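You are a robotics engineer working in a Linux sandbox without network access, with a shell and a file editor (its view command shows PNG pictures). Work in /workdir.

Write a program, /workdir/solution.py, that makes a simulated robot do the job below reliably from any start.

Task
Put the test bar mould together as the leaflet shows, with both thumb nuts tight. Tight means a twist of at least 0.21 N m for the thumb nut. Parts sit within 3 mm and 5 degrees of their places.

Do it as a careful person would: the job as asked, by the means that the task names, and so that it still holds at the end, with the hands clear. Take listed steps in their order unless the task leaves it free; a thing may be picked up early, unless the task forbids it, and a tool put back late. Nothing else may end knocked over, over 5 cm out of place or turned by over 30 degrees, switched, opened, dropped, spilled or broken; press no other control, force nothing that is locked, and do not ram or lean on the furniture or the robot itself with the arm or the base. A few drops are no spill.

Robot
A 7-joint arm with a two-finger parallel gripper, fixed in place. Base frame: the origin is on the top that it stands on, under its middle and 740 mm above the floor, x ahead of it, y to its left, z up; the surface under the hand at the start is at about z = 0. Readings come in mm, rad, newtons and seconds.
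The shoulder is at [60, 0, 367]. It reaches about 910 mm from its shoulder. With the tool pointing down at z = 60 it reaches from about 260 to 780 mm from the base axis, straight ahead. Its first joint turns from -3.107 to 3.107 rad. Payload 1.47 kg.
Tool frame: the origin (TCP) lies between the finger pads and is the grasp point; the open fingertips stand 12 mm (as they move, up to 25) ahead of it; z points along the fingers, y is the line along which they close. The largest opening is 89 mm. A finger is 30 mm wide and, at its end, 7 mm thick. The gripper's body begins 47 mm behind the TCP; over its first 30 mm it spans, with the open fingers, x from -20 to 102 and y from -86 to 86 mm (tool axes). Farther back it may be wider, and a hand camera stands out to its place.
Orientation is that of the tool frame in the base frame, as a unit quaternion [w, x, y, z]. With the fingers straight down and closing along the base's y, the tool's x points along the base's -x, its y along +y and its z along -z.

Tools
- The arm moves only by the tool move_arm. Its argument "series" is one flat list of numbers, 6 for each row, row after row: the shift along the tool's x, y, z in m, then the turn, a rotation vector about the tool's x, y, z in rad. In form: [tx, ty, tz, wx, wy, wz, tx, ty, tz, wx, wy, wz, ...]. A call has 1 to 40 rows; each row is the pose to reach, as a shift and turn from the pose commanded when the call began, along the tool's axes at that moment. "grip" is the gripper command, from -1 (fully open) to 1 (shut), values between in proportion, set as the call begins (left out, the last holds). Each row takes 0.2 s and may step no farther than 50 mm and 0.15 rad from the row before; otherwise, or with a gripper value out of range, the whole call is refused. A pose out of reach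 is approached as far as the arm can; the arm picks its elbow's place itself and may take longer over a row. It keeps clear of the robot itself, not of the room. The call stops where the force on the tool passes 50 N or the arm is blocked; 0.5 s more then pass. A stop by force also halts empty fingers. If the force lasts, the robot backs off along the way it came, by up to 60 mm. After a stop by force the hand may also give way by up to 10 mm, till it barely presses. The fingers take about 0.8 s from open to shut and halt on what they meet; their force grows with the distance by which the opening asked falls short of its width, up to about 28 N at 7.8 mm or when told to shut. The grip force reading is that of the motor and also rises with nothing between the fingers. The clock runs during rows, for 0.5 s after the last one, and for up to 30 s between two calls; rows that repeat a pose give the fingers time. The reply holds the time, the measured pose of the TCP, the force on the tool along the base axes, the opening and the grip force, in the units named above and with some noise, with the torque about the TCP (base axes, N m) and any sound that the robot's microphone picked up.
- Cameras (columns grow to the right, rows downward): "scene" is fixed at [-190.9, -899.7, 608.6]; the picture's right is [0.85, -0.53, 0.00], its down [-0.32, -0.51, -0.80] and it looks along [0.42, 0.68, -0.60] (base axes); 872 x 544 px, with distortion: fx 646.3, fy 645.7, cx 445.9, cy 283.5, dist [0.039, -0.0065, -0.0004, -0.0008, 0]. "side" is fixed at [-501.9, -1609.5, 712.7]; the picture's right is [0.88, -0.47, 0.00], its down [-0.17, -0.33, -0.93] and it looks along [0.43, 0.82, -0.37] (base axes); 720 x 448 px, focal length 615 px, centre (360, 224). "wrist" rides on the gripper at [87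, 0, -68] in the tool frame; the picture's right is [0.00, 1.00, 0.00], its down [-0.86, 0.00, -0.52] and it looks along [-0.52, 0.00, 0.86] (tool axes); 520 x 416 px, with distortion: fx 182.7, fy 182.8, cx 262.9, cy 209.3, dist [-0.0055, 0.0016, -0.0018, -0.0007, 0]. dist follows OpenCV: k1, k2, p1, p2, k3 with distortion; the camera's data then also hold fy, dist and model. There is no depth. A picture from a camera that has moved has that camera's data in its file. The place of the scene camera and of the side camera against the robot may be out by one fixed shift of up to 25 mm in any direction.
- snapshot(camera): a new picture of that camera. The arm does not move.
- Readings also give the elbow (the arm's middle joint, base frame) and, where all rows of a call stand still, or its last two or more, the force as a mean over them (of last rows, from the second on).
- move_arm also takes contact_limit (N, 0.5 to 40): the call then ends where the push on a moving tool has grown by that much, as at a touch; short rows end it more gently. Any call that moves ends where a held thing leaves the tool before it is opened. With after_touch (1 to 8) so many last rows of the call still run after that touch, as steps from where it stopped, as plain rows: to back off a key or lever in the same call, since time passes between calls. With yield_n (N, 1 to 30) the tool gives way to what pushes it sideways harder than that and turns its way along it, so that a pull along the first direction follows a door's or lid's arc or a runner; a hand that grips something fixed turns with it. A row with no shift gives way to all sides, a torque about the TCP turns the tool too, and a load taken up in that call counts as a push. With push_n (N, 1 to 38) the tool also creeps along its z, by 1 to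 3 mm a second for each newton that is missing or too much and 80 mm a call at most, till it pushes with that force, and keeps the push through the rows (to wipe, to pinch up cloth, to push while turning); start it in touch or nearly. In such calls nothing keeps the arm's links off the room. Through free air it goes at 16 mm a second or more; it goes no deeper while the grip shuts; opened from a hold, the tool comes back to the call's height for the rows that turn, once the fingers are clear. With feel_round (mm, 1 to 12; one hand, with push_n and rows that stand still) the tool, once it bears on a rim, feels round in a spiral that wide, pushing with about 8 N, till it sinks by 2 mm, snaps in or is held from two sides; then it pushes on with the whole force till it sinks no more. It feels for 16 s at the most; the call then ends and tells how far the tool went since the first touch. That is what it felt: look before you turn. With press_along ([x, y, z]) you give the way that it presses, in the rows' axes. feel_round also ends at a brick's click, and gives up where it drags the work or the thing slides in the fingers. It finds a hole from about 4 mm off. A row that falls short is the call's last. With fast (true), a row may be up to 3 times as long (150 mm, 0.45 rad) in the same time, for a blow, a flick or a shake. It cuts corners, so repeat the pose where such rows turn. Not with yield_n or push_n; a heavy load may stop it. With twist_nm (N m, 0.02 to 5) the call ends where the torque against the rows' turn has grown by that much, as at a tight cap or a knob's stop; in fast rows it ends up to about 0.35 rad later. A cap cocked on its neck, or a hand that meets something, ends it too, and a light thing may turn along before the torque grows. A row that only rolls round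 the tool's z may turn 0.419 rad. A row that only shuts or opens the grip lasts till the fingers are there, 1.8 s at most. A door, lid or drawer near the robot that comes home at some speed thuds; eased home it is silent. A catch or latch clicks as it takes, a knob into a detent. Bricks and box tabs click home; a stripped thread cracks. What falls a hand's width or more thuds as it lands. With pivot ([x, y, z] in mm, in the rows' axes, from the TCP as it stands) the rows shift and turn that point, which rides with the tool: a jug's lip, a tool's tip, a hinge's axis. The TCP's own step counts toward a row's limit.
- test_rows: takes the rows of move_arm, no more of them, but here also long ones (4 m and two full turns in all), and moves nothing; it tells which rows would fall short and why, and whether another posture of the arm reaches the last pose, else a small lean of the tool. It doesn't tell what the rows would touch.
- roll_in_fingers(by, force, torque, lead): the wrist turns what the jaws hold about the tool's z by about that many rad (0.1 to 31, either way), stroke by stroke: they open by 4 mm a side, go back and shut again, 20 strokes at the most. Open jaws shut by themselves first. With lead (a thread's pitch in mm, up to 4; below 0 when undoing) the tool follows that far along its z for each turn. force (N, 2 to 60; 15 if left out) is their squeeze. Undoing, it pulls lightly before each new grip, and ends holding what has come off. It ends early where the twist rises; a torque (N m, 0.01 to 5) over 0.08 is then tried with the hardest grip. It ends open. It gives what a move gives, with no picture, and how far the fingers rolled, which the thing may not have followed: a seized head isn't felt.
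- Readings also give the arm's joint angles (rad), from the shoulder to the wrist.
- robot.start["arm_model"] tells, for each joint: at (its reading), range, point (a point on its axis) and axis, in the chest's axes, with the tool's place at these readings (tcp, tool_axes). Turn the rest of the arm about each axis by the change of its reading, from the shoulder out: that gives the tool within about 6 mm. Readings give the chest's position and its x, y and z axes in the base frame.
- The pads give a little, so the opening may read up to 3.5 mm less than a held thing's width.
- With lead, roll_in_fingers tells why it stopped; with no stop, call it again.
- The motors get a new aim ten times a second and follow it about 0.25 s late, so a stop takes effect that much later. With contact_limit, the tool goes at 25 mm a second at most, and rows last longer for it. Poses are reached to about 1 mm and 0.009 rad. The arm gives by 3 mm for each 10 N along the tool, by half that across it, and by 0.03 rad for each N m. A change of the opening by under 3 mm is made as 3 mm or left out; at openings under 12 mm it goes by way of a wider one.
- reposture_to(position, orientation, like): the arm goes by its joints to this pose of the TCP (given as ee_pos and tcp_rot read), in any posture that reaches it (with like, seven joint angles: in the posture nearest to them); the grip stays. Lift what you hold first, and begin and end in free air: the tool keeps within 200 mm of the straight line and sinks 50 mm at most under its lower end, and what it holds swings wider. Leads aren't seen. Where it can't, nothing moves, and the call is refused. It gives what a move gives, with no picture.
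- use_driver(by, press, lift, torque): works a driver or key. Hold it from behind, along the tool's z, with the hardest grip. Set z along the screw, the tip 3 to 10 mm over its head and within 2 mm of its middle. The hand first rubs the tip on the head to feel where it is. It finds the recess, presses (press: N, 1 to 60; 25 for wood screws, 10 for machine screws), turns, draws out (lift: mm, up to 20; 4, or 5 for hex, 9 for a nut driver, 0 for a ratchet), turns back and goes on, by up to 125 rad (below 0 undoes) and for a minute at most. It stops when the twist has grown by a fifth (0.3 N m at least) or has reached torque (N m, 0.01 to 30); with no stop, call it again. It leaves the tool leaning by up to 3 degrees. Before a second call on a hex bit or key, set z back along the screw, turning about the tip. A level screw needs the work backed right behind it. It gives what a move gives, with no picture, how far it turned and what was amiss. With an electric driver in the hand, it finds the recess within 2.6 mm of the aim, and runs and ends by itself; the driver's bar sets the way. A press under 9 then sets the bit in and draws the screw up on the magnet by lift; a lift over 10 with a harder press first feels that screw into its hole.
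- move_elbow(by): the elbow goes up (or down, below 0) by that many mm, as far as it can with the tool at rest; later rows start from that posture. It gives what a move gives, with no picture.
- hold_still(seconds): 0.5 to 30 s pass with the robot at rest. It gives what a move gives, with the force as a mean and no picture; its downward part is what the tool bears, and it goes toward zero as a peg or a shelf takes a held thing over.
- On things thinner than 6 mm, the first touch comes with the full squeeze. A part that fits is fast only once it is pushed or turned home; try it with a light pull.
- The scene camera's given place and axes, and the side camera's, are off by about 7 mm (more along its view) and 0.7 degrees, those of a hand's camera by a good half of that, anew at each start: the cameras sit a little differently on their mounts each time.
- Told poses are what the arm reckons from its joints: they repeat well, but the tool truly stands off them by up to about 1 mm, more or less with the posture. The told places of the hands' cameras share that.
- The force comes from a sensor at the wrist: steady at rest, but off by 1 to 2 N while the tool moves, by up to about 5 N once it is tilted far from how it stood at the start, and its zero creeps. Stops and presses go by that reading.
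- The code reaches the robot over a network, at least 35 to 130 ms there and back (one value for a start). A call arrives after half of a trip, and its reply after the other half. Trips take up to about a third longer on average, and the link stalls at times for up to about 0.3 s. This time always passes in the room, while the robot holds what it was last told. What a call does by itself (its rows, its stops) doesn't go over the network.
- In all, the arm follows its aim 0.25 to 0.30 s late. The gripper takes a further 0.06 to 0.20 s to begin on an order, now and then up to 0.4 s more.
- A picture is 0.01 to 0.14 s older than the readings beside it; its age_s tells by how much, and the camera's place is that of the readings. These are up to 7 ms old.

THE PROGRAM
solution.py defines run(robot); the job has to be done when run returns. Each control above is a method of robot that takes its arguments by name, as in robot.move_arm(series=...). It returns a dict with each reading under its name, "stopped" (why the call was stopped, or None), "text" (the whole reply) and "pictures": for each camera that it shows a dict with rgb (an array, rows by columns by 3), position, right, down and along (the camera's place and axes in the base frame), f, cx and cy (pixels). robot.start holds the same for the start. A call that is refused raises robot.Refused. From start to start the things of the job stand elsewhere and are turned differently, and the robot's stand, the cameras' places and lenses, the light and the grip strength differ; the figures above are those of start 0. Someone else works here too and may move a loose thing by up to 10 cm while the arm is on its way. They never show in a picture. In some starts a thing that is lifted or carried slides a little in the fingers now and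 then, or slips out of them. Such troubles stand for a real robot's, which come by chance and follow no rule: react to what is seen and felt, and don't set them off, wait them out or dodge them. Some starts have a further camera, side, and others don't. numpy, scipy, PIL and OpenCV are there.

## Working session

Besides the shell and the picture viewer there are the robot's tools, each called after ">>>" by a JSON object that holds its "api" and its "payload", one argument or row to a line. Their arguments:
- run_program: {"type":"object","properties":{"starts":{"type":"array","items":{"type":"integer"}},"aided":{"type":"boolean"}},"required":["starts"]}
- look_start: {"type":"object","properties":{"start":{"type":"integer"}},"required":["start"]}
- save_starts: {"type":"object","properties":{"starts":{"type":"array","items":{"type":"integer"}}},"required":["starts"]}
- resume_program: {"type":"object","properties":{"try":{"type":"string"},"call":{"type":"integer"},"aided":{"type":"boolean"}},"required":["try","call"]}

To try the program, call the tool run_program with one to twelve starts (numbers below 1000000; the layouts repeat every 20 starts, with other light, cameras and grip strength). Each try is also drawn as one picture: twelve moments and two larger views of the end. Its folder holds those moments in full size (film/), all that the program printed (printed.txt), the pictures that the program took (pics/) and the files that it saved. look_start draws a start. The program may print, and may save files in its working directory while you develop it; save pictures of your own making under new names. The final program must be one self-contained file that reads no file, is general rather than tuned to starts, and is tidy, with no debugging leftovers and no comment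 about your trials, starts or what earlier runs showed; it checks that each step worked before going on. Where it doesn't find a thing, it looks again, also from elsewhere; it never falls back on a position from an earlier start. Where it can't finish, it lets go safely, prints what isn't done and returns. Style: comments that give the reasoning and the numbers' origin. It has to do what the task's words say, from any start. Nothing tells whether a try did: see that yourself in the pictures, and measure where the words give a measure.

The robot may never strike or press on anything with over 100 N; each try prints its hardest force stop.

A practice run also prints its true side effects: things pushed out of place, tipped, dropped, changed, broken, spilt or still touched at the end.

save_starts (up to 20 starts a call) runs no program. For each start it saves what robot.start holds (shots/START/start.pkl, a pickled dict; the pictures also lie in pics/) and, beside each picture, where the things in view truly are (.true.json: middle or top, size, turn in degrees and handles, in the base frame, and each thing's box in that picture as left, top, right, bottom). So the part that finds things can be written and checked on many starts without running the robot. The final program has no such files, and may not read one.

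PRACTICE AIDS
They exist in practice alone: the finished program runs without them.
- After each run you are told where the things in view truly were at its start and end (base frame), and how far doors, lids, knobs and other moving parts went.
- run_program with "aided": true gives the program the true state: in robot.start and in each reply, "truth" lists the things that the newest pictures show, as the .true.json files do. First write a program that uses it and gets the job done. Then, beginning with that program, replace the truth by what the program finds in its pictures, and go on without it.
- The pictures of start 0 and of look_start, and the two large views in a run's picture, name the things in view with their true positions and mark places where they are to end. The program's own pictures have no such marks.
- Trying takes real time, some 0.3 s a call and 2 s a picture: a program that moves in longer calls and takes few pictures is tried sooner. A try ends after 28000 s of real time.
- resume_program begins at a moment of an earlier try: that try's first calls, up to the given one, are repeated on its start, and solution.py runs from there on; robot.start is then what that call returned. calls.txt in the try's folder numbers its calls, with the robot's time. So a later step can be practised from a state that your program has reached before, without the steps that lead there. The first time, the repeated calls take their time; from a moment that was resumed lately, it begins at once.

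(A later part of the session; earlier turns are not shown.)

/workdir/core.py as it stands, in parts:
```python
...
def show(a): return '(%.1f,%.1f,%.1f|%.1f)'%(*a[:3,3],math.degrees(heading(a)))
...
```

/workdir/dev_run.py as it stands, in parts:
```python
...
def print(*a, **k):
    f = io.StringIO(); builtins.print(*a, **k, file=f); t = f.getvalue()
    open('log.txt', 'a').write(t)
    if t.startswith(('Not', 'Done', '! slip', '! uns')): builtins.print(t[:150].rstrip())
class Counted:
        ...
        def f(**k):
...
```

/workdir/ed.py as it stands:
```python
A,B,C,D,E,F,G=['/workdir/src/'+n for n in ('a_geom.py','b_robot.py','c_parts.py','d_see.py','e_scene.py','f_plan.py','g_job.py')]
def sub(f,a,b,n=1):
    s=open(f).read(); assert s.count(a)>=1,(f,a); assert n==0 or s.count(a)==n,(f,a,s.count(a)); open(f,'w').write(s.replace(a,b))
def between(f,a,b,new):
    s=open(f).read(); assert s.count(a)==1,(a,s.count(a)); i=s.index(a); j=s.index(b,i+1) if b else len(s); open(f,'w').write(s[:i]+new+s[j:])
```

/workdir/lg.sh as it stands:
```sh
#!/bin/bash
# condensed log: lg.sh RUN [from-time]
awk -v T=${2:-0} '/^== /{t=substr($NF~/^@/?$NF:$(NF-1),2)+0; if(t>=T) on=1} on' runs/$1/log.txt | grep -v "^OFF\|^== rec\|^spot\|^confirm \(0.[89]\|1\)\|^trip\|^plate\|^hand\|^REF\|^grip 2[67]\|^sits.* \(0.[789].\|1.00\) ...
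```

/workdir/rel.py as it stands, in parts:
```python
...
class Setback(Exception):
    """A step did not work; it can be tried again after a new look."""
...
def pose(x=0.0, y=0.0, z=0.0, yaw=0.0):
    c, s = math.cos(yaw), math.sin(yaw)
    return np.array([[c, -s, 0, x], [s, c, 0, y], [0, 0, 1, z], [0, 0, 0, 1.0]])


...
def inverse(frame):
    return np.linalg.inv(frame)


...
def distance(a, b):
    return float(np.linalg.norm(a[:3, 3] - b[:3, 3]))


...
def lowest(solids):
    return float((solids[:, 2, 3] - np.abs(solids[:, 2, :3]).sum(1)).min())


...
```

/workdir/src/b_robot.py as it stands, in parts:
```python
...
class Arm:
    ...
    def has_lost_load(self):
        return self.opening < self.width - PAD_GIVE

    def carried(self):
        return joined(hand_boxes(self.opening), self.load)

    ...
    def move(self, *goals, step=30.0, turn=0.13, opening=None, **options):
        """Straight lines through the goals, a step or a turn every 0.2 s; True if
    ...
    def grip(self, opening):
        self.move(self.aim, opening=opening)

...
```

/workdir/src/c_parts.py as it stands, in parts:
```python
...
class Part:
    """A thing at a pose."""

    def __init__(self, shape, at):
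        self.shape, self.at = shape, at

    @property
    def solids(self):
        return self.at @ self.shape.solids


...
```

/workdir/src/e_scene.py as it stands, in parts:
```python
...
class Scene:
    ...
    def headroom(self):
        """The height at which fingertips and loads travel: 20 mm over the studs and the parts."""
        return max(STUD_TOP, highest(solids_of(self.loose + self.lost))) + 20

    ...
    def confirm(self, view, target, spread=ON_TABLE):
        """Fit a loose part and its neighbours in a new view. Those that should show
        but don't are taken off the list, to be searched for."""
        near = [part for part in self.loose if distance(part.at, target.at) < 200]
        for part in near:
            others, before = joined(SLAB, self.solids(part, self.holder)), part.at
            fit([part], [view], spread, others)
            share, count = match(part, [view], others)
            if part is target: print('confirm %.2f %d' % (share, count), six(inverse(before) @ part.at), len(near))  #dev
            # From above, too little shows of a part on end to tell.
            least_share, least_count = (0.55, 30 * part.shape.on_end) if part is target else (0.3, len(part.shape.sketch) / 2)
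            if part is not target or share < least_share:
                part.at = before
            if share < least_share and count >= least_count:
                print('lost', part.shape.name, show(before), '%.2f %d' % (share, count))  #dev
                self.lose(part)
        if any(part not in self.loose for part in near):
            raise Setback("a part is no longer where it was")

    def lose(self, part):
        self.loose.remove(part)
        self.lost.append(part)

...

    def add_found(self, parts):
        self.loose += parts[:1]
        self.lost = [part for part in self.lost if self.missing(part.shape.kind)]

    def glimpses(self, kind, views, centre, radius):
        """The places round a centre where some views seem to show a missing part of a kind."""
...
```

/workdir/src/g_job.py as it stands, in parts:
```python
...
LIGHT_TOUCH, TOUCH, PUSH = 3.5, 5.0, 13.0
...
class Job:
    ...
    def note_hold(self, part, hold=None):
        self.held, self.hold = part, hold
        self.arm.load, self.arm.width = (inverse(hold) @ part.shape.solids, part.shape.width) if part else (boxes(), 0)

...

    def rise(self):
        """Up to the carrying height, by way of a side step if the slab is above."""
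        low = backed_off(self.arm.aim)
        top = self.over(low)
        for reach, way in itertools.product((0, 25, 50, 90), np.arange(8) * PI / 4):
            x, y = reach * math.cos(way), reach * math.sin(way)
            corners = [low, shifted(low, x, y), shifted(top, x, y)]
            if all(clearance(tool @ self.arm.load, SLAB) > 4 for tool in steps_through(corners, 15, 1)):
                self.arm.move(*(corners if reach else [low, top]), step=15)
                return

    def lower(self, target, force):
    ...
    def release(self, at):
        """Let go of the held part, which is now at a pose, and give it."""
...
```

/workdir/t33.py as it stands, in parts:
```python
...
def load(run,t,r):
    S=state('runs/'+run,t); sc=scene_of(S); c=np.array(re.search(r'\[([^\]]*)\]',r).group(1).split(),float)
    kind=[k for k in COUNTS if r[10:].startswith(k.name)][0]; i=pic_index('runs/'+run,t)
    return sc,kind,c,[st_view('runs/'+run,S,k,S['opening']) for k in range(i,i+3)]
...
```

```bash
cd /workdir && cat src/b_robot.py; awk '$2>132 && $2<156' runs/049_start61/calls.txt | tr '\n' ';'; cat runs/049_start61/printed.txt | head -20
```

```text
# ----------------------------------------------------------------- the robot

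SHOULDER, REACH = np.array([60.0, 0.0, 367.0]), 910.0
# Link lengths as robot.start["arm_model"] gives them: shoulder to elbow, elbow
# to wrist, wrist to TCP, each in the frame of the joint before it.
UPPER_ARM = np.array([52.5, 0.0, 293.0])
FOREARM = np.array([-77.5, 0.0, 342.5])
WRIST_TO_TCP = np.array([-76.0, 0.0, 247.0])
# The stand's slab overhangs the table, and a post rises from its back corner.
SLAB = boxes((-140, 139, -131, 218, 68, 100))
POST_AT = np.array([-105.0, 185.0])
FOREARM_BOX = boxes((-130, -25, -55, 55, 0, 392))
FOREARM_AXIS = np.linspace(FOREARM * [1, 0, 0.25], FOREARM, 4)
FULL_OPENING = 89.0
# The opening may read this much less than a held thing's width.
PAD_GIVE = 3.5
# The gripper's outline in the tool frame, as test_rows reckons with it.
BODY = boxes((-24, 24, -52, 52, -72, -47), (-38, 38, -53, 53, -160, -72),
             (-56, -38, -18, 18, -128, -72), (-48, 48, -48, 48, -295, -160))
CAMERA = boxes((68, 109, -16, 16, -105, -60), (38, 90, -8, 8, -130, -85))


def tip_ahead(opening):
    """How far the fingertips stand ahead of the TCP: they swing on 55 mm links,
    from 12 mm when fully open to 25 mm."""
    return math.sqrt(55 ** 2 - (opening / 2 - 9) ** 2) - 30.0


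def finger_boxes(opening):
    half, tip, spans = opening / 2, tip_ahead(opening), []
    for side in (-1, 1):
        spans += [(-15, 15, side * half, side * (half + 8), tip - 7, tip),
                  (-15, 15, side * half, side * (half + 13), -10, tip - 7),
                  (-15, 15, side * half, side * (half + 21), -20, -10),
                  (-17, 17, side * half * 0.8, side * (40 + 0.27 * opening), -30, -20),
                  (-17, 17, side * half * 0.6, side * (55 + 0.38 * opening), -100, -30)]
    return boxes(*spans)


def hand_boxes(*openings):
    return joined(BODY, CAMERA, *map(finger_boxes, openings))


def stand_boxes(tool):
    """The slab, and the arm's round column as a box that faces the tool."""
    towards = math.atan2(tool[1, 3], tool[0, 3] - SHOULDER[0])
    return joined(SLAB, pose(*SHOULDER[:2], 0, towards) @ boxes((-60, 66, -52, 52, 100, 440)))


def about(axis, angles):
    """Rotation matrices about y (axis 1) or z (axis 2) for an array of angles."""
    angles = np.asarray(angles, float)
    i, j = (axis + 1) % 3, (axis + 2) % 3
    out = np.zeros(angles.shape + (3, 3))
    out[..., axis, axis] = 1
    out[..., i, i] = out[..., j, j] = np.cos(angles)
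    out[..., j, i] = np.sin(angles)
    out[..., i, j] = -np.sin(angles)
    return out


def forward(q):
    """Poses of the tool and of the forearm (at the elbow) for rows of joint angles."""
    upper = about(2, q[:, 0]) @ about(1, q[:, 1]) @ about(2, q[:, 2])
    fore = upper @ about(1, q[:, 3])
    wrist = fore @ about(2, q[:, 4]) @ about(1, q[:, 5])
    tool, forearm = np.tile(np.eye(4), (2, len(q), 1, 1))
    forearm[:, :3, :3], forearm[:, :3, 3] = fore, SHOULDER + upper @ UPPER_ARM
    tool[:, :3, :3] = wrist @ about(2, q[:, 6] + PI)
    tool[:, :3, 3] = forearm[:, :3, 3] + fore @ FOREARM + wrist @ WRIST_TO_TCP
    return tool, forearm


def postures(tool, limits, fixtures):
    """All postures that reach a tool pose with the forearm clear of some fixtures, and a cost
    for each. The last joint is the free one: given its angle, the other six follow in closed form."""
    q7 = np.arange(limits[6, 0], limits[6, 1], 0.02)
    wrist = tool[:3, :3] @ about(2, -q7 - PI)
    span = tool[:3, 3] - wrist @ WRIST_TO_TCP - SHOULDER
    upper_len, fore_len = np.linalg.norm(UPPER_ARM), np.linalg.norm(FOREARM)
    bend = ((span ** 2).sum(1) - upper_len ** 2 - fore_len ** 2) / (2 * upper_len * fore_len)
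    q4 = np.arccos(np.clip(bend, -1, 1)) + math.acos(UPPER_ARM @ FOREARM / (upper_len * fore_len))
    in_fore = about(1, -q4) @ UPPER_ARM + FOREARM
    in_wrist = np.einsum('nij,ni->nj', wrist, span)
    sine = -in_wrist[:, 1] / in_fore[:, 0]
    real = (np.abs(bend) < 1) & (np.abs(sine) < 1)
    found = []
    for q5 in (np.arcsin(np.clip(sine, -1, 1)), PI - np.arcsin(np.clip(sine, -1, 1))):
        q6 = (np.arctan2(in_fore[:, 0] * np.cos(q5), in_fore[:, 2])
              - np.arctan2(in_wrist[:, 0], in_wrist[:, 2]))
        upper = wrist @ about(1, -q6) @ about(2, -q5) @ about(1, -q4)
        for sign in (1, -1):
            found.append(np.c_[np.arctan2(sign * upper[:, 1, 2], sign * upper[:, 0, 2]),
                               sign * np.arccos(np.clip(upper[:, 2, 2], -1, 1)),
                               np.arctan2(sign * upper[:, 2, 1], -sign * upper[:, 2, 0]),
                               q4, q5, q6, q7][real])
    q = (np.concatenate(found) + PI) % (2 * PI) - PI
    room = np.minimum(q - limits[:, 0], limits[:, 1] - q)
    q, room = q[room.min(1) > 0.045], room[room.min(1) > 0.045]
    forearms = forward(q)[1]
    elbow = forearms[:, :3, 3]
    to_fixtures = distances(elbow[:, None] + FOREARM_AXIS @ forearms[:, :3, :3].transpose(0, 2, 1), fixtures).min(1)
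    bulge = SHOULDER + 75 * np.c_[-np.sin(q[:, 0]), np.cos(q[:, 0]), np.zeros(len(q))]
    housing = carry(tool, [(0, 0, z) for z in (-130, -210, -290)])
    to_housing = np.linalg.norm(bulge[:, None] - housing, axis=2).min(1)
    # Wanted: room in every joint, little twist, the shoulder's bulge away from the
    # wrist, room for the forearm (60 mm thick round its axis, 100 at its motors), and
    # the elbow high, clear of the post and not swung back (a wall may be near).
    cost = (np.maximum(0, 1 - room / [0.3, 0.3, 0.3, 0.15, 0.3, 0.3, 0.35]) ** 2 @ [3, 3, 3, 10, 3, 3, 3]
            + 0.5 * q[:, 2] ** 2 + 0.08 * q[:, 4] ** 2 + (np.maximum(0, 180 - to_housing) / 22) ** 2
            + (np.maximum(0, 120 - to_fixtures) / 18) ** 2 + (np.maximum(0, 430 - elbow[:, 2]) / 70) ** 2
            + (np.maximum(0, 190 - np.linalg.norm(elbow[:, :2] - POST_AT, axis=1)) / 40) ** 2
            + 3 * np.maximum(0, -q[:, 1] - 0.5) ** 2 + 4 * np.maximum(0, 0.45 - q[:, 3]) + 1.5 * (q[:, 5] < 0))
    usable = (cost < cost.min(initial=math.inf) + 15) & (to_fixtures > 60)
    return q[usable], cost[usable]


def postures_along(tools, limits, fixtures):
    """The postures for the first of some tool poses, each with the highest cost that
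    it meets in going straight on through the others. On a straight line the robot
    moves its joints as little as it can, so each step leads to the nearest posture."""
    first, cost = postures(tools[0], limits, fixtures)
    q = first
    for tool in steps_through(tools, 28, 0.4):
        further, strain = postures(tool, limits, fixtures)
        if not len(further) or not len(first):
            return first[:0], cost[:0]
        leaps = cdist(q, further)
        nearest = leaps.argmin(1)
        # A leap means a singular posture or a joint at its end.
        q, cost = further[nearest], np.maximum(cost, strain[nearest] + (np.maximum(0, leaps.min(1) - 0.45) / 0.18) ** 2)
    return first, cost


def sweep(start, end):
    return np.linspace(start, end, int(np.abs(end - start).max() / 0.08) + 3)


def thinned(q, cost, spacing, most):
    """The cheapest of some postures that lie a spacing apart, and their costs."""
    chosen, left = [], cost.copy()
    while len(chosen) < most and (left < math.inf).any():
        chosen.append(left.argmin())
        left[np.abs(q - q[chosen[-1]]).max(1) < spacing] = math.inf
    return q[chosen], cost[chosen]


class Trip:
    """Finds a way through free air, as joint sweeps from posture to posture. Close to
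    its column the arm is folded tight and can't turn the wrist over, so the way may
    have to lead out and back. In case a load slips, it is kept level, low and over the table."""

    # What a radian of each joint counts for in a way's length.
    WEIGHTS = np.array([1.2, 1.2, 0.8, 1.0, 0.7, 0.8, 0.4])

    def __init__(self, arm, obstacles):
        self.arm, self.obstacles, self.carried, self.loaded = arm, obstacles, arm.carried(), len(arm.load) > 0
        self.refused, self.random = np.zeros((0, 7)), np.random.default_rng(0)

    def gap(self, tool):
        return clearance(tool @ self.carried, joined(self.obstacles, stand_boxes(tool)), 12)

    def overhang(self, tool):
        """How far the tool is outside the area that is known to be table."""
        return -cv2.pointPolygonTest(self.arm.table, tool[:2, 3].tolist(), True) if self.loaded else 0

    def clear(self, tools):
        """Whether a path of tool poses keeps 8 mm off everything, or as far as at its
        ends. From an end that seems to be inside something, it has 40 mm to get out."""
        needs = np.full(len(tools), 8.0)
        for end in tools[[0, -1]]:
            gap, away = self.gap(end), np.linalg.norm(tools[:, :3, 3] - end[:3, 3], axis=1)
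            needs = np.minimum(needs, gap - 1 + max(0, -gap) * away / 40)
        return all(self.gap(tool) > need for tool, need in zip(tools[1:-1], needs[1:-1]))

    def passable(self, start, end):
        path = sweep(start, end)
        tools, forearms = forward(path)
        lean, height = np.arccos(np.clip(-tools[:, 2, 2], -1, 1)), tools[:, 2, 3]
        overhang = np.maximum(0, [self.overhang(tool) for tool in tools])
        limits = (0.2, 40, 20) if self.loaded else (0.7, 200, 1)
        return (all(values.max() < values[[0, -1]].max() + limit for values, limit in zip((lean, height, overhang), limits))
                and cdist(path[1:], self.refused, "chebyshev").min(initial=1) > 0.15
                and clearance(forearms @ FOREARM_BOX, self.obstacles, 1) > 0 and self.clear(tools))

    def stations(self, goal, count, spread):
        """Postures scattered round the way to a goal, and their costs."""
        ends = [self.arm.aim, goal]
        tilts = [inverse(levelled(end)) @ end for end in ends]
        polar = np.array([(math.hypot(x, y), math.atan2(y, x), lowest(end @ self.carried))
                          for end in ends for x, y in [end[:2, 3] - SHOULDER[:2]]])
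        for share, yaw, noise in zip(*self.random.random((2, count)), self.random.normal(0, spread, (count, 3))):
            radius, bearing, height = (1 - share) * polar[0] + share * polar[1]
            place = pose(*SHOULDER[:2], 0, bearing) @ pose(radius + noise[0] + spread / 2, noise[1], 0, 2 * PI * yaw)
            lift = abs(noise[2]) / (4 if self.loaded else 1)
            tool = at_height(place @ blend(*tilts, share), self.carried, height + lift)
            if self.overhang(tool) < 20 and self.gap(tool) > 10:
                q, cost = thinned(*postures(tool, self.arm.limits, self.arm.fixtures), 0.6, 8)
                yield from zip(q, cost + self.loaded * lift / 15)

    def shortest(self, q, cost, ends):
        """The best path from the first of some postures to one of the next `ends`, or
        None. A sweep between neighbours is checked only when a path needs it."""
        near = cKDTree(q * self.WEIGHTS).query(q * self.WEIGHTS, min(22, len(q)))[1]
        pairs = np.vstack([np.c_[np.repeat(near[:, 0], near.shape[1]), near.ravel()], [(0, k + 1) for k in range(ends)]])
        first, second = np.unique(np.sort(pairs), axis=0).T
        lengths = 0.1 + np.linalg.norm((q[first] - q[second]) * self.WEIGHTS, axis=1) * (1 + 0.1 * (cost[first] + cost[second]))
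        graph, passed = csr_matrix((lengths, (first, second)), (len(q), len(q))), set()
        for _ in range(200):
            totals, before = dijkstra(graph, directed=False, indices=0, return_predecessors=True)
            path = [1 + np.argmin((totals + 2 * cost)[1:ends + 1])]
            if totals[path[0]] == math.inf:
                break
            while path[0]:
                path.insert(0, before[path[0]])
            for edge in (tuple(sorted(pair)) for pair in zip(path, path[1:])):
                if edge not in passed and not self.passable(*q[list(edge)]):
                    graph[edge] = math.inf
                    break
                passed.add(edge)
            else:
                return list(q[path])
        return None

    def plan(self, line):
        """The postures to go through to the start of a line of poses, or None. The
        search begins with direct sweeps to the best postures, and widens."""
        ends, strain = self.arm.choices(line)
        strain[cdist(ends, self.refused, "chebyshev").min(1, initial=1) < 0.2] = math.inf
        ends, strain = thinned(ends, strain, 0.35, 16)
        stations = []
        for count, spread, leeway in ((0, 0, 0.7), (80, 35, 1.5), (160, 70, 3), (320, 120, 6)) if len(ends) else ():
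            stations += self.stations(line[0], count, spread)
            good = [pair for pair in zip(ends, strain) if pair[1] < strain[0] + leeway]
            path = self.shortest(*map(np.array, zip((self.arm.joints, 0.0), *good, *stations)), len(good))
            if path:
                # Corners are cut where a longer sweep is clear too.
                kept = [0]
                while kept[-1] < len(path) - 1:
                    kept.append(next(k for k in range(len(path) - 1, 0, -1)
                                     if k == kept[-1] + 1 or self.passable(path[kept[-1]], path[k])))
                if count: print('trip', count, len(path), len(kept), '%.1f' % (strain[np.abs(ends - path[-1]).sum(1).argmin()] - strain[0]))  #dev
                return [path[k] for k in kept[1:]]
        return None


class Arm:
    """Moves in the base frame. `aim` is the pose last commanded, `tool` the one read,
    `load` the boxes of what is held, in the tool frame, and `width` its width.
    `shunned` lists postures from which the arm could not go on. `table` is the
    outline of what is known to be table, `fixtures` the boxes that the forearm may meet."""

    def __init__(self, robot):
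        self.robot = robot
        self.limits = np.array(robot.start["arm_model"]["range"], float)
        self.load, self.width, self.shunned, self.table, self.fixtures = boxes(), 0.0, [], None, SLAB
        self.read(robot.start)
        self.aim, self.adrift = self.tool, False

    def read(self, reply):
        self.tool = np.eye(4)
        self.tool[:3, :3] = Rotation.from_quat(np.roll(reply["tcp_rot"], -1)).as_matrix()
        self.tool[:3, 3] = reply["ee_pos"]
        self.joints = np.array(reply["joint angles"], float)
        self.force = np.array(reply["force"], float)
        self.torque = np.array(reply["torque"], float)
        self.opening = reply["finger_gap"]
        self.stopped = reply["stopped"]
        if self.has_lost_load():
            self.aim = self.tool
            raise Setback("the part has left the fingers")

    def has_lost_load(self):
        return self.opening < self.width - PAD_GIVE

    def carried(self):
        return joined(hand_boxes(self.opening), self.load)

    def series(self, rows):
        units = [1e-3, 1e-3, 1e-3, 1, 1, 1]
        return [float(v) for row in rows for v in untwist(inverse(self.aim) @ row) * units]

    def move(self, *goals, step=30.0, turn=0.13, opening=None, **options):
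        """Straight lines through the goals, a step or a turn every 0.2 s; True if
        nothing stopped the call."""
        rows = steps_through([self.aim, *goals], step, turn)
        if opening is not None:
            options["grip"] = float(np.clip(1 - 2 * opening / FULL_OPENING, -1, 1))
        # A call's rows are turns from its start, which have to keep under half a turn.
        most = min(36, int(3.1 / turn))
        while rows:
            now, rows = rows[:most], rows[most:]
            self.read(self.robot.move_arm(series=self.series(now), **options))
            if self.stopped:
                self.aim = self.aim_after_stop(now[-1])
                return False
            self.aim = now[-1]
            force = np.linalg.norm(self.force)
            if self.adrift:
                self.aim, self.adrift = self.tool, opening is None
            # A row that falls short ends the call without a stop. A light load makes the tool lag a little.
            elif max(distance(self.aim, self.tool) / 6, angle_between(self.aim, self.tool) / 0.05) > 1 + min(force, 12) / 12:
                print('SHORT', self.joints.round(2), six(inverse(self.aim) @ self.tool), self.force)  #dev
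                # If instead it gave way to something, which takes 20 N, the aim stands.
                if force < 16:
                    self.aim = self.tool
                    self.shunned.append(self.joints)
                raise Setback("the arm fell short of a pose")
        return True

    def aim_after_stop(self, goal):
        way = goal[:3, 3] - self.aim[:3, 3]
        if "row's line" not in self.stopped or np.linalg.norm(way) < 0.01:
            return self.tool
        return blend(self.aim, goal, way @ (self.tool[:3, 3] - self.aim[:3, 3]) / (way @ way))

    def grip(self, opening):
        self.move(self.aim, opening=opening)

    def feel(self, radius, push):
        """Press straight down and feel round for a hole."""
        self.read(self.robot.move_arm(series=[0.0] * 18, push_n=push, feel_round=radius,
                                      press_along=(-self.aim[2, :3]).tolist()))
        # The pose now commanded shows only once the fingers have let go.
        self.aim, self.adrift = self.tool, True

    def strain(self, *tools):
        """The cost of the best posture for going straight through some poses;
        infinite if one is out of reach."""
        return postures_along(tools, self.limits, self.fixtures)[1].min(initial=math.inf)

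    def verdict(self, *goals):
        return self.robot.test_rows(series=self.series(goals))["text"]

    def can_move(self, *goals):
        """The robot's own word on whether it gets there in straight lines."""
        return "every row is in reach" in self.verdict(*goals)

    def allows(self, tool):
        """Its word on whether some posture holds this pose clear of itself."""
        verdict = self.verdict(tool)
        return "every row is in reach" in verdict or "another posture" in verdict

    def choices(self, line):
        """The postures to begin a line of poses with, and their costs."""
        q, cost = postures_along(line, self.limits, self.fixtures)
        for joints in self.shunned:
            cost[np.abs(q - joints)[:, :6].max(1) < 0.6] += 6
        return q, cost

    def travel(self, obstacles, goal, *onward):
        """Go through free air, and arrive in a posture from which the arm can go
        straight on through the onward poses."""
        line, trip = [goal, *onward], Trip(self, obstacles)
        q, cost = self.choices(line)
        # A short way is gone straight, if the present posture is about as good as any.
        if (len(q) and distance(self.aim, goal) < 60 and angle_between(self.aim, goal) < 0.2
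                and cost[np.linalg.norm(q - self.joints, axis=1).argmin()] < cost.min() + 2 and self.slide(trip, line)):
            return
        for _ in range(8):
            path = trip.plan(line)
            if path is None:
                break
            if all(self.follow(trip, posture) for posture in path):
                if not onward or self.can_move(*onward):
                    return
                print('SHUN', self.joints.round(1), self.verdict(*onward)[30:130])  #dev
                self.shunned.append(self.joints)
                trip.refused = np.vstack([trip.refused, path[-1]])
            elif distance(self.aim, goal) < 120 and self.slide(trip, line):
                return
        print('joints', self.joints.round(2))  #dev
        raise Setback("no clear way to %s" % goal[:3, 3].round())

    def slide(self, trip, line):
        """Go straight to the start of a line, if that is clear and the robot says that it can go on."""
        tools = np.array([blend(self.aim, line[0], share) for share in np.linspace(0, 1, 9)])
        return trip.clear(tools) and self.can_move(*line) and self.move(line[0], step=15)

    def follow(self, trip, posture):
        """Sweep to a posture in pieces, so that the robot keeps to the way that was
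        checked; False if it refuses one. With a load, it takes no piece that tips
        the tool by over 0.35 rad. A piece lasts about a second, so loaded ones are
        kept to 55 mm: a part that falls at that pace doesn't tumble far."""
        path = np.linspace(self.joints, posture, 200)
        tools = forward(path)[0]
        tipping, length = (np.linalg.norm(np.diff(row, axis=0), axis=1) for row in (tools[:, 2, :3], tools[:, :3, 3]))
        pace = np.abs((path[1] - path[0]) * Trip.WEIGHTS).max() / (0.6 if trip.loaded else 1.5)
        progress = np.cumsum(np.maximum(np.maximum(tipping / 0.3, pace), trip.loaded * length / 55))
        count = math.ceil(progress[-1])
        for k in [*np.searchsorted(progress, progress[-1] * np.arange(1, count) / count) + 1, -1]:
            try:
                self.go(tools[k], path[k])
            except self.robot.Refused:
                trip.refused = np.vstack([trip.refused, path[k]])
                return False
        return True

    def go(self, goal, posture):
        turn = np.roll(Rotation.from_matrix(goal[:3, :3]).as_quat(), 1)
        self.read(self.robot.reposture_to(position=goal[:3, 3].tolist(), orientation=turn.tolist(),
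                                          like=posture.tolist()))
        self.aim, self.adrift = self.tool if self.stopped else goal, False
        if self.stopped:
            raise Setback("stopped on the way: %s" % self.stopped)
77 132.7 s reposture_to;78 134.9 s reposture_to;79 135.0 s snapshot;80 136.1 s reposture_to;81 137.0 s reposture_to;82 137.1 s test_rows;83 138.3 s move_arm;84 138.4 s snapshot;85 139.3 s move_arm;86 140.8 s move_arm;87 144.2 s move_arm;88 145.3 s move_arm;89 147.2 s reposture_to;90 149.3 s reposture_to;91 150.5 s reposture_to;92 151.6 s reposture_to;93 151.7 s snapshot;94 153.6 s reposture_to;95 155.7 s reposture_to;96 155.8 s snapshot;! slip? move_arm 144.2 [242. 227.  93.] [242. 227.  65.] 5.5 []
! slip? reposture_to 149.3 [262. 221.  77.] [266. 223. 108.] 0.0 []
! slip? reposture_to 785.9 [297. 339. 100.] [300. 345. 103.] 0.0 []
! slip? reposture_to 1227.8 [293. 349. 107.] [294. 343. 103.] 0.0 []
! slip? reposture_to 1363.1 [300. 349. 134.] [307. 301. 138.] 0.0 []
Done: the mould is together and both thumb nuts are tight.
```

```bash
cd /workdir && W=200 ./lg.sh 049_start66 0 | sed 's/AIM[^|]*|//' | grep -v "^ hand\|^grip\|^ end\|^ down" | cut -c1-170 | head -90; python3 - <<'E'
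from core import *
fs=sorted(glob.glob('runs/049_start66/state_*.pkl'),key=lambda f:float(f.split('_')[-1][:-4]))
S=pickle.load(open(fs[0],'rb')); print([(p[0],show(p[1])) for p in S['one'] if p])
E
```

```text
== end bar @57.0 
plan 0.9 end bar (264.0,11.0,0.0|1.3) [9.78 0 -36.38|0 -0.150 0] (77.0,0.0,18.0|90.0) 0
SHORT [-0.52  0.23 -0.44  2.53 -0.07  0.49 -0.89] [-1.03 -7.13 5.22|0.006 -0.004 -0] [-0.4  0.2 -0.9]
TA: the arm fell short of a pose
== setback @138.0 
plan 0.7 end bar (239.5,-326.8,18.0|-0.0) [0 0 -34.42|0 0 0] (77.0,0.0,18.0|90.0) 0
== end bar @165.9 
plan 3.3 end bar (201.7,-76.9,0.0|-10.1) [14.25 0 -30.38|0 0.150 0] (-77.0,0.0,18.0|-90.0) 0
 trip 80 5 3 0.0
== inspect @216.8 
== divider @234.1 
plan 0.1 divider (110.8,-450.7,11.5|-125.1) [0 0 -34.67|0 0 0] (0.0,-52.0,18.0|180.0) 0
inject divider [0.   0.54] [ 180. -306.   90.] in plate [ 56. -60.]
TA: the part has left the fingers
== setback @258.6 
! dropped divider [ 189. -320.   88.]
recognise divider [ 189. -320.] 3 [('37', 'ts side', '1.00', '[176.07 -267.21 17.68|-0 0 2.836]')]
  true [([177, -268, 21], -17, 90), ([137, -469, 10], -125, 0)] found [ 176. -267.   21.]
plan 5.2 divider on its side (176.1,-267.2,17.7|-17.5) [0 0 -27.96|-0 -0 -3.142] (53.5,-49.0,83.0|-90.0) 0
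slot 0 19.2 [1.3 1.4 0. ]
slot 1.5 20.1 [-0.2  1.1  0.8]
slot -1.5 -1.4 [-0.1  1.1 -0.3]
recognise divider [ 188. -303.] 3 [('59', ' on end', '0.79', '[186.27 -303.54 18.46|0 -0 -1.568]')]
  true [([187, -304, 83], 1, 90), ([137, -469, 10], -125, 0)] found [ 186. -304.   83.]
plan 2.7 divider on end (186.3,-303.5,18.5|90.1) [-19.37 0 -75.95|0 1.000 0] (110.1,160.5,11.0|-67.7) 0
recognise divider [ 400. -425.] 3 [('81', 'divider', '0.93', '[399.41 -423.99 -0.31|-0 -0 -1.574]')]
  true [([400, -424, 11], 90, 180), ([137, -469, 10], -125, 0)] found [ 399. -424.   11.]
plan 0.1 divider (189.2,-506.1,11.5|-125.1) [0 0 -34.67|0 0 0] (0.0,-52.0,18.0|180.0) 0
== divider @491.6 
plan 1.4 divider (136.9,-469.1,11.5|-125.1) [-7.00 0 -34.67|0 0 0] (0.0,-26.0,18.0|0.0) 0
== divider @534.1 
plan 2.3 divider (399.4,-424.0,0.0|-90.2) [-5.98 0 -41.64|0 -0.150 0] (0.0,0.0,18.0|0.0) 0
== divider @578.9 
plan 2.1 divider (84.4,-432.5,11.5|-125.1) [10.24 0 -38.00|0 -0.300 0] (0.0,26.0,18.0|0.0) 0
inject divider [0.   0.49] [ 270. -315.   92.] in plate [65. 30.]
TA: the part has left the fingers
== setback @606.9 
! dropped divider [ 252. -311.   84.]
recognise divider [ 252. -311.] 3 [('26', 'ts side', '0.87', '[264.42 -289.89 34.31|-0.213 0.174 1.458]')]
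  true [([265, -289, 37], -96, 89), ([137, -469, 10], -125, 0)] found [ 264. -289.   37.]
plan 6.8 divider on its side (264.4,-289.9,34.3|83.7) [-16.22 0 -31.28|0 0.300 0] (175.1,160.6,-0.0|-90.0) 0
plan 1.4 divider on its side (400.0,-425.0,0.0|-0.0) [-11.25 0 -27.11|0 1.000 0] (53.5,49.0,83.0|90.0) 0
slot 0 -0.6 [-1.7  1.1  1.5]
recognise divider [ 292. -303.] 3 [('72', ' on end', '0.80', '[291.86 -305.61 18.57|-0 -0 1.557]')]
  true [([292, -306, 83], 180, 90), ([137, -469, 10], -125, 0)] found [ 292. -306.   84.]
plan 2.4 divider on end (291.9,-305.6,18.6|89.2) [-19.37 0 -75.95|0 1.000 0] (110.1,160.5,11.0|-67.7) 0
recognise divider [ 400. -425.] 3 [('59', 'divider', '0.85', '[399.15 -423.97 -0.60|-0 -0 -1.568]')]
  true [([400, -424, 11], 90, 180), ([137, -469, 10], -125, 0)] found [ 399. -424.   11.]
plan 2.0 divider (399.2,-424.0,0.0|90.1) [-21.00 0 -34.67|0 0 0] (0.0,26.0,18.0|180.0) 0
== divider @895.2 
plan 1.3 divider (163.1,-487.5,11.5|-125.1) [0 0 -34.67|0 0 0] (0.0,52.0,18.0|180.0) 0
== inspect @938.9 
== stop block @955.6 
plan 0.7 stop block (171.1,-601.9,0.0|18.7) [0 0 -54.00|0 0 0] (40.0,-39.0,18.0|-90.0) 0
== stop block @992.0 
plan 1.6 stop block (354.1,-544.5,-0.0|-88.6) [2.06 0 -57.32|0 -0.300 0] (15.0,-13.0,18.0|-90.0) 0
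== stop block @1024.2 
plan 1.7 stop block (264.6,-477.0,-0.0|-100.5) [2.06 0 -57.32|0 -0.300 0] (-10.0,13.0,18.0|-90.0) 0
inject stop block [0 0] [ 312. -397.   96.] in plate [147.  73.]
! slip? move_arm 1039.4 [ 309. -396.  153.] [ 309. -396.  153.] 32.4 ['heard: thud']
TA: the part has left the fingers
== setback @1041.5 
! dropped stop block [ 312. -396.   96.]
recognise stop block [ 312. -396.] 3 [('52', 'p block', '0.87', '[207.93 -433.60 0.67|0 0 2.581]')]
  true [([208, -434, 9], 58, 90)] found [ 208. -434.    9.]
drag (207.9,-433.6,0.0|147.9) [0 0 42.26|-1.049 -2.961 0] [32. 13.]
drawn (240.3,-421.5,42.6|-71.7) [-1.7  0.7  3.3] None
recognise stop block [ 240. -420.] 3 [('57', 'p block', '0.84', '[239.35 -421.52 0.25|0 0 2.573]')]
  true [([240, -422, 9], 58, 90)] found [ 239. -422.    9.]
plan 2.7 lying stop block (239.3,-421.5,0.0|147.4) [-11.64 0 -27.63|0 1.000 0] (193.8,79.2,19.0|-67.7) 0
recognise stop block [ 325. -450.] 3 [('66', 'p block', '0.92', '[323.82 -448.99 -0.18|0 -0 -0.787]'), ('25', 'p block', '0.77', '[323.76 -448.96 -0.31|0 0 -2.349]')]
  true [([324, -449, 19], -135, 0)] found [ 324. -449.   19.]
plan 1.7 stop block (323.8,-449.0,0.0|-45.1) [2.06 0 -57.32|0 -0.300 0] (-10.0,13.0,18.0|-90.0) 0
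== inspect @1253.2 
== clamp strap @1268.6 
plan 2.3 clamp strap (270.8,178.8,0.0|22.8) [1.41 0 -28.08|0 -0.150 0] (77.0,0.0,40.0|90.0) 0
inject clamp strap [0 0] [364. -49.  88.] in plate [-201.  124.]
TA: the part has left the fingers
== setback @1294.5 
! dropped clamp strap [365. -49.  88.]
recognise clamp strap [365. -49.] 3 [('120', 'p strap', '0.99', '[341.73 -42.94 -0.03|-0 0 0.416]')]
  true [([342, -43, 5], -66, 0)] found [342. -43.   5.]
plan 2.4 clamp strap (341.7,-42.9,0.0|23.8) [9.41 0 -28.08|0 -0.150 0] (77.0,0.0,40.0|90.0) 0
== clamp strap @1353.0 
plan 2.8 clamp strap (238.5,72.2,0.0|-4.7) [1.24 0 -29.46|0 -0.300 0] (-77.0,0.0,40.0|90.0) 0
 inject clamp strap [ 0.   -0.31] [ 254. -229.   93.] in plate [-21.  15.]
TA: the part has left the fingers
== setback @1383.3 
! dropped clamp strap [ 254. -220.   84.]
recognise clamp strap [ 254. -220.] 3 [('133', 'p strap', '0.99', '[250.15 -206.15 40.04|0 -0 0.047]')]
[('base plate', '(239.6,-249.8,-0.0|-90.0)'), ('leaflet', '(432.6,-112.5,0.0|-94.5)'), ('divider holder', '(136.8,-469.6,0.0|55.0)')]
```

```bash
cd /workdir && sed -n 1,40p runs/049_start66/log.txt | sed 's/AIM[^|]*|//' | cut -c1-260 | awk '/== end bar @57/{on=1} on' | head -24;  awk '$2>100 && $2<150' runs/049_start66/calls.txt | tr '\n' ';'; grep -h -B2 "^SHORT\| SHORT" runs/04[89]*/log.txt | cut -c1-200 | head -30
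```

```text
== end bar @57.0 
plan 0.9 end bar (264.0,11.0,0.0|1.3) [9.78 0.00 -36.38|0.000 -0.150 0.000] (77.0,0.0,18.0|90.0) 0
confirm 0.99 151 [-0.13 -0.40 0.00|-0.000 0.000 -0.003] 4
confirm 0.99 151 [-0.19 -0.33 0.92|-0.001 0.001 0.000] 4
grip 34.0 [ 0.6  0.  -0.4] [0.18 -0.46 1.61|0.002 -0.001 0.001]
hand [-0.02 -0.34 -0.24|-0.000 -0.002 -0.001] 0.87 129 plate [-0.73 -1.28 -0.74|0.002 0.001 0.001] 0.94 133
 hand [0.24 -0.33 -0.07|-0.000 -0.004 -0.000] 0.90 128 plate [-0.73 -1.29 -0.75|0.003 0.004 0.000] 1.00 116
 down 49.0 feel 1.1 None in short 1.1 [ -0.3 -10.4   3.3] [2.45 -0.08 1.17|-0.009 0.004 -0.002] False
SHORT [-0.52  0.23 -0.44  2.53 -0.07  0.49 -0.89] [-1.03 -7.13 5.22|0.006 -0.004 -0.000] [-0.4  0.2 -0.9]
Trying again: the arm fell short of a pose
== setback @138.0 
plan 0.7 end bar (239.5,-326.8,18.0|-0.0) [0.00 0.00 -34.42|0.000 0.000 0.000] (77.0,0.0,18.0|90.0) 0
confirm 0.99 121 [-0.33 0.37 0.00|-0.000 0.000 0.001] 7
confirm 1.00 130 [0.48 -0.25 0.90|-0.001 -0.000 0.000] 7
grip 34.0 [ 0.   0.2 -0.4] [-0.27 -0.19 0.99|0.005 -0.001 0.002]
hand [0.10 -0.27 0.16|-0.000 -0.003 -0.001] 0.91 122 plate [-0.95 -1.33 -0.74|0.002 0.000 0.003] 0.97 116
 hand [0.13 -0.24 0.19|-0.000 -0.003 -0.000] 0.93 122 plate [-1.05 -0.61 -0.60|-0.001 -0.001 -0.001] 1.00 64
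 down 16.3 in short 1.6 [ 1.4 -0.8  1.8] [0.18 -0.61 1.63|0.002 -0.001 0.002] False
plate [-1.01 -0.72 -0.67|0.002 0.002 -0.004] 0.97 104
sits end bar [0.15 -0.33 1.38|-0.001 0.003 0.004] 0.99
== end bar @165.9 
plan 3.3 end bar (201.7,-76.9,0.0|-10.1) [14.25 0.00 -30.38|0.000 0.150 0.000] (-77.0,0.0,18.0|-90.0) 0
confirm 0.96 143 [-0.81 -0.25 0.00|-0.000 0.000 0.000] 2
confirm 0.98 141 [0.70 -0.10 0.88|-0.001 0.000 0.000] 2
44 100.3 s move_arm;45 101.5 s reposture_to;46 102.5 s reposture_to;47 103.5 s reposture_to;48 104.5 s reposture_to;49 105.5 s reposture_to;50 106.5 s reposture_to;51 106.6 s snapshot;52 107.1 s test_rows;53 108.5 s move_arm;54 110.0 s move_arm;55 110.1 s snapshot;56 111.1 s move_arm;57 112.3 s move_arm;58 134.8 s move_arm;59 136.3 s move_arm;60 138.0 s move_arm;61 138.9 s move_arm;62 140.1 s test_rows;63 140.2 s test_rows;64 141.8 s reposture_to;65 141.9 s test_rows;66 142.0 s snapshot;67 143.6 s move_arm;68 145.7 s move_arm;69 145.8 s snapshot;70 147.2 s move_arm;71 148.8 s move_arm;72 149.0 s test_rows;drag (704.7,-503.0,-0.0|17.9) [-28.51 3.44 38.22|2.370 -1.257 0.865] [-120.  120.]
confirm 1.00 67 [-0.57 0.28 0.00|-0.000 0.000 0.001] 2
SHORT [-0.7   0.95  0.05  1.99  0.04 -0.5  -0.07] 9]
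--
drag (805.0,-365.4,-0.0|39.4) [-27.90 3.78 38.22|2.225 -1.433 0.812] [-120.  120.]
confirm 1.00 76 [-0.48 1.08 0.00|-0.000 -0.000 0.001] 1
SHORT [-0.38  0.99  0.01  1.88  0.14 -0.45 -0.07] 9]
--
Trying again: the arm fell short of a pose
== setback @675.8 
SHORT [-0.36  0.78 -0.01  2.    0.15 -0.33 -0.08] ]
--
AIM strap 1 [-0.98 -0.45 -0.09] | hand [-0.32 -0.24 0.02|-0.000 0.001 -0.001] 1.00 109 plate [1.07 0.06 1.09|0.001 0.000 -0.005] 0.52 166
AIM strap 2 [-1.14 -1.49 -0.1 ] | down 23.0 feel -1.5 None in short -1.5 [-0.1 -2.3  6.4] [0.28 1.41 -1.52|-0.011 0.008 0.013] False
SHORT [-1.03  0.4  -0.09  2.22 -0.21  0.59 -0.93] 0]
--
AIM nut 1 [ 1.34  0.65 -0.64] | hand [0.11 -0.29 -0.11|-0.000 -0.001 -0.000] 1.00 28 plate [0.16 0.09 0.26|-0.002 0.004 -0.002] 0.84 248
AIM nut 2 [ 1.32  0.86 -0.12] | down 7.0 feel -1.0 None in short -1.0 [0.2 0.5 9.7] [-0.61 -0.21 -0.98|0.006 -0.022 -0.016] False
SHORT [-0.92  0.14 -0.14  2.62  0.02  0.38  1.03] ]
--
drag (653.5,-539.2,0.0|14.4) [-23.78 -3.65 38.18|2.559 -1.378 0.519] [-65. 157.]
confirm 1.00 72 [-0.54 0.20 0.00|-0.000 0.000 -0.005] 1
SHORT [-0.59  0.89 -0.06  1.81  0.04  0.04  0.08] 0]
--
Trying again: the arm fell short of a pose
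== setback @529.0 
SHORT [-0.58  0.71 -0.08  1.88  0.04  0.16  0.08] 0]
--
drag (783.8,-386.0,-0.0|44.4) [-1.25 3.96 38.22|2.116 -1.549 0.772] [-120.  120.]
confirm 1.00 84 [-0.92 0.31 0.00|-0.000 0.000 -0.002] 1
```

```bash
cd /workdir && python3 - <<'E'
from ed import *
# a part that is found again where it was is believed on less
sub(C,'''    """A thing at a pose."""

    def __init__(self, shape, at):
        self.shape, self.at = shape, at
''','''    """A thing at a pose. It is `proven` once a search has found it where it was before."""

    def __init__(self, shape, at):
        self.shape, self.at, self.proven = shape, at, False
''')
sub(E,'''            # From above, too little shows of a part on end to tell.
            least_share, least_count = (0.55, 30 * part.shape.on_end) if part is target else (0.3, len(part.shape.sketch) / 2)
''','''            # From above, too little shows of a part on end to tell. Where a search has
            # overruled this look before, half of the part's edges may be lost in shade.
            least_share = 0.55 if part is target and not part.proven else 0.3
            least_count = 30 * part.shape.on_end if part is target else len(part.shape.sketch) / 2
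''')
sub(E,'''    def add_found(self, parts):
        self.loose += parts[:1]
''','''    def add_found(self, parts):
        for part in parts[:1]:
            part.proven = any(last.doubted and last.shape is part.shape and distance(last.at, part.at) < 4 for last in self.lost)
            self.loose.append(part)
''')
E
grep -n "\.lose(\|lost.append" src/*.py
```

```text
src/e_scene.py:264:                self.lose(part)
src/e_scene.py:270:        self.lost.append(part)
src/e_scene.py:432:                self.lose(self.loose[-1])
src/g_job.py:89:            self.scene.lose(part)
src/g_job.py:108:            scene.lose(part)
src/g_job.py:140:            self.scene.lose(part)
src/g_job.py:200:        self.scene.lose(part)
src/g_job.py:332:            scene.lose(part)
src/g_job.py:393:            self.scene.lost.append(part)
```

```bash
cd /workdir && python3 - <<'E'
from ed import *
sub(E,"any(last.doubted and last.shape is","any(last.shape is")
sub(G,'''    def rise(self):
        """Up to the carrying height, by way of a side step if the slab is above."""''','''    def rise(self, **options):
        """Up to the carrying height, by way of a side step if the slab is above."""''')
sub(G,'''                self.arm.move(*(corners if reach else [low, top]), step=15)
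                return
''','''                if not self.arm.move(*(corners if reach else [low, top]), step=15, **options):
                    raise Setback("the hand is caught on something")
                return
''')
sub(G,'''            self.scene.lost.append(part)
            self.note_hold(None)
        if lowest(arm.aim @ arm.carried()) < self.scene.headroom() - 5:
            self.rise()
''','''            self.scene.lost.append(part)
            self.note_hold(None)
            # The empty fingers may have shut on a stud.
            arm.grip(part.shape.opening)
        if lowest(arm.aim @ arm.carried()) < self.scene.headroom() - 5:
            try:
                self.rise(contact_limit=2 * PUSH)
            except Setback:
                if not self.held or arm.has_lost_load():
                    raise
                # A part that has jammed is let go, lest the plate be dragged along.
                self.scene.lose(self.release(arm.tool @ inverse(self.hold)))
''')
sub(B,'''            self.aim = self.tool
            raise Setback("the part has left the fingers")''','''            self.aim, self.adrift = self.tool, True
            raise Setback("the part has left the fingers")''')
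E
grep -n "rise(" src/*.py
```

```text
src/g_job.py:55:    def rise(self, **options):
src/g_job.py:116:        self.rise()
src/g_job.py:142:        self.rise()
src/g_job.py:161:            self.rise()
src/g_job.py:199:        self.rise()
src/g_job.py:382:        self.rise()
src/g_job.py:400:                self.rise(contact_limit=2 * PUSH)
```

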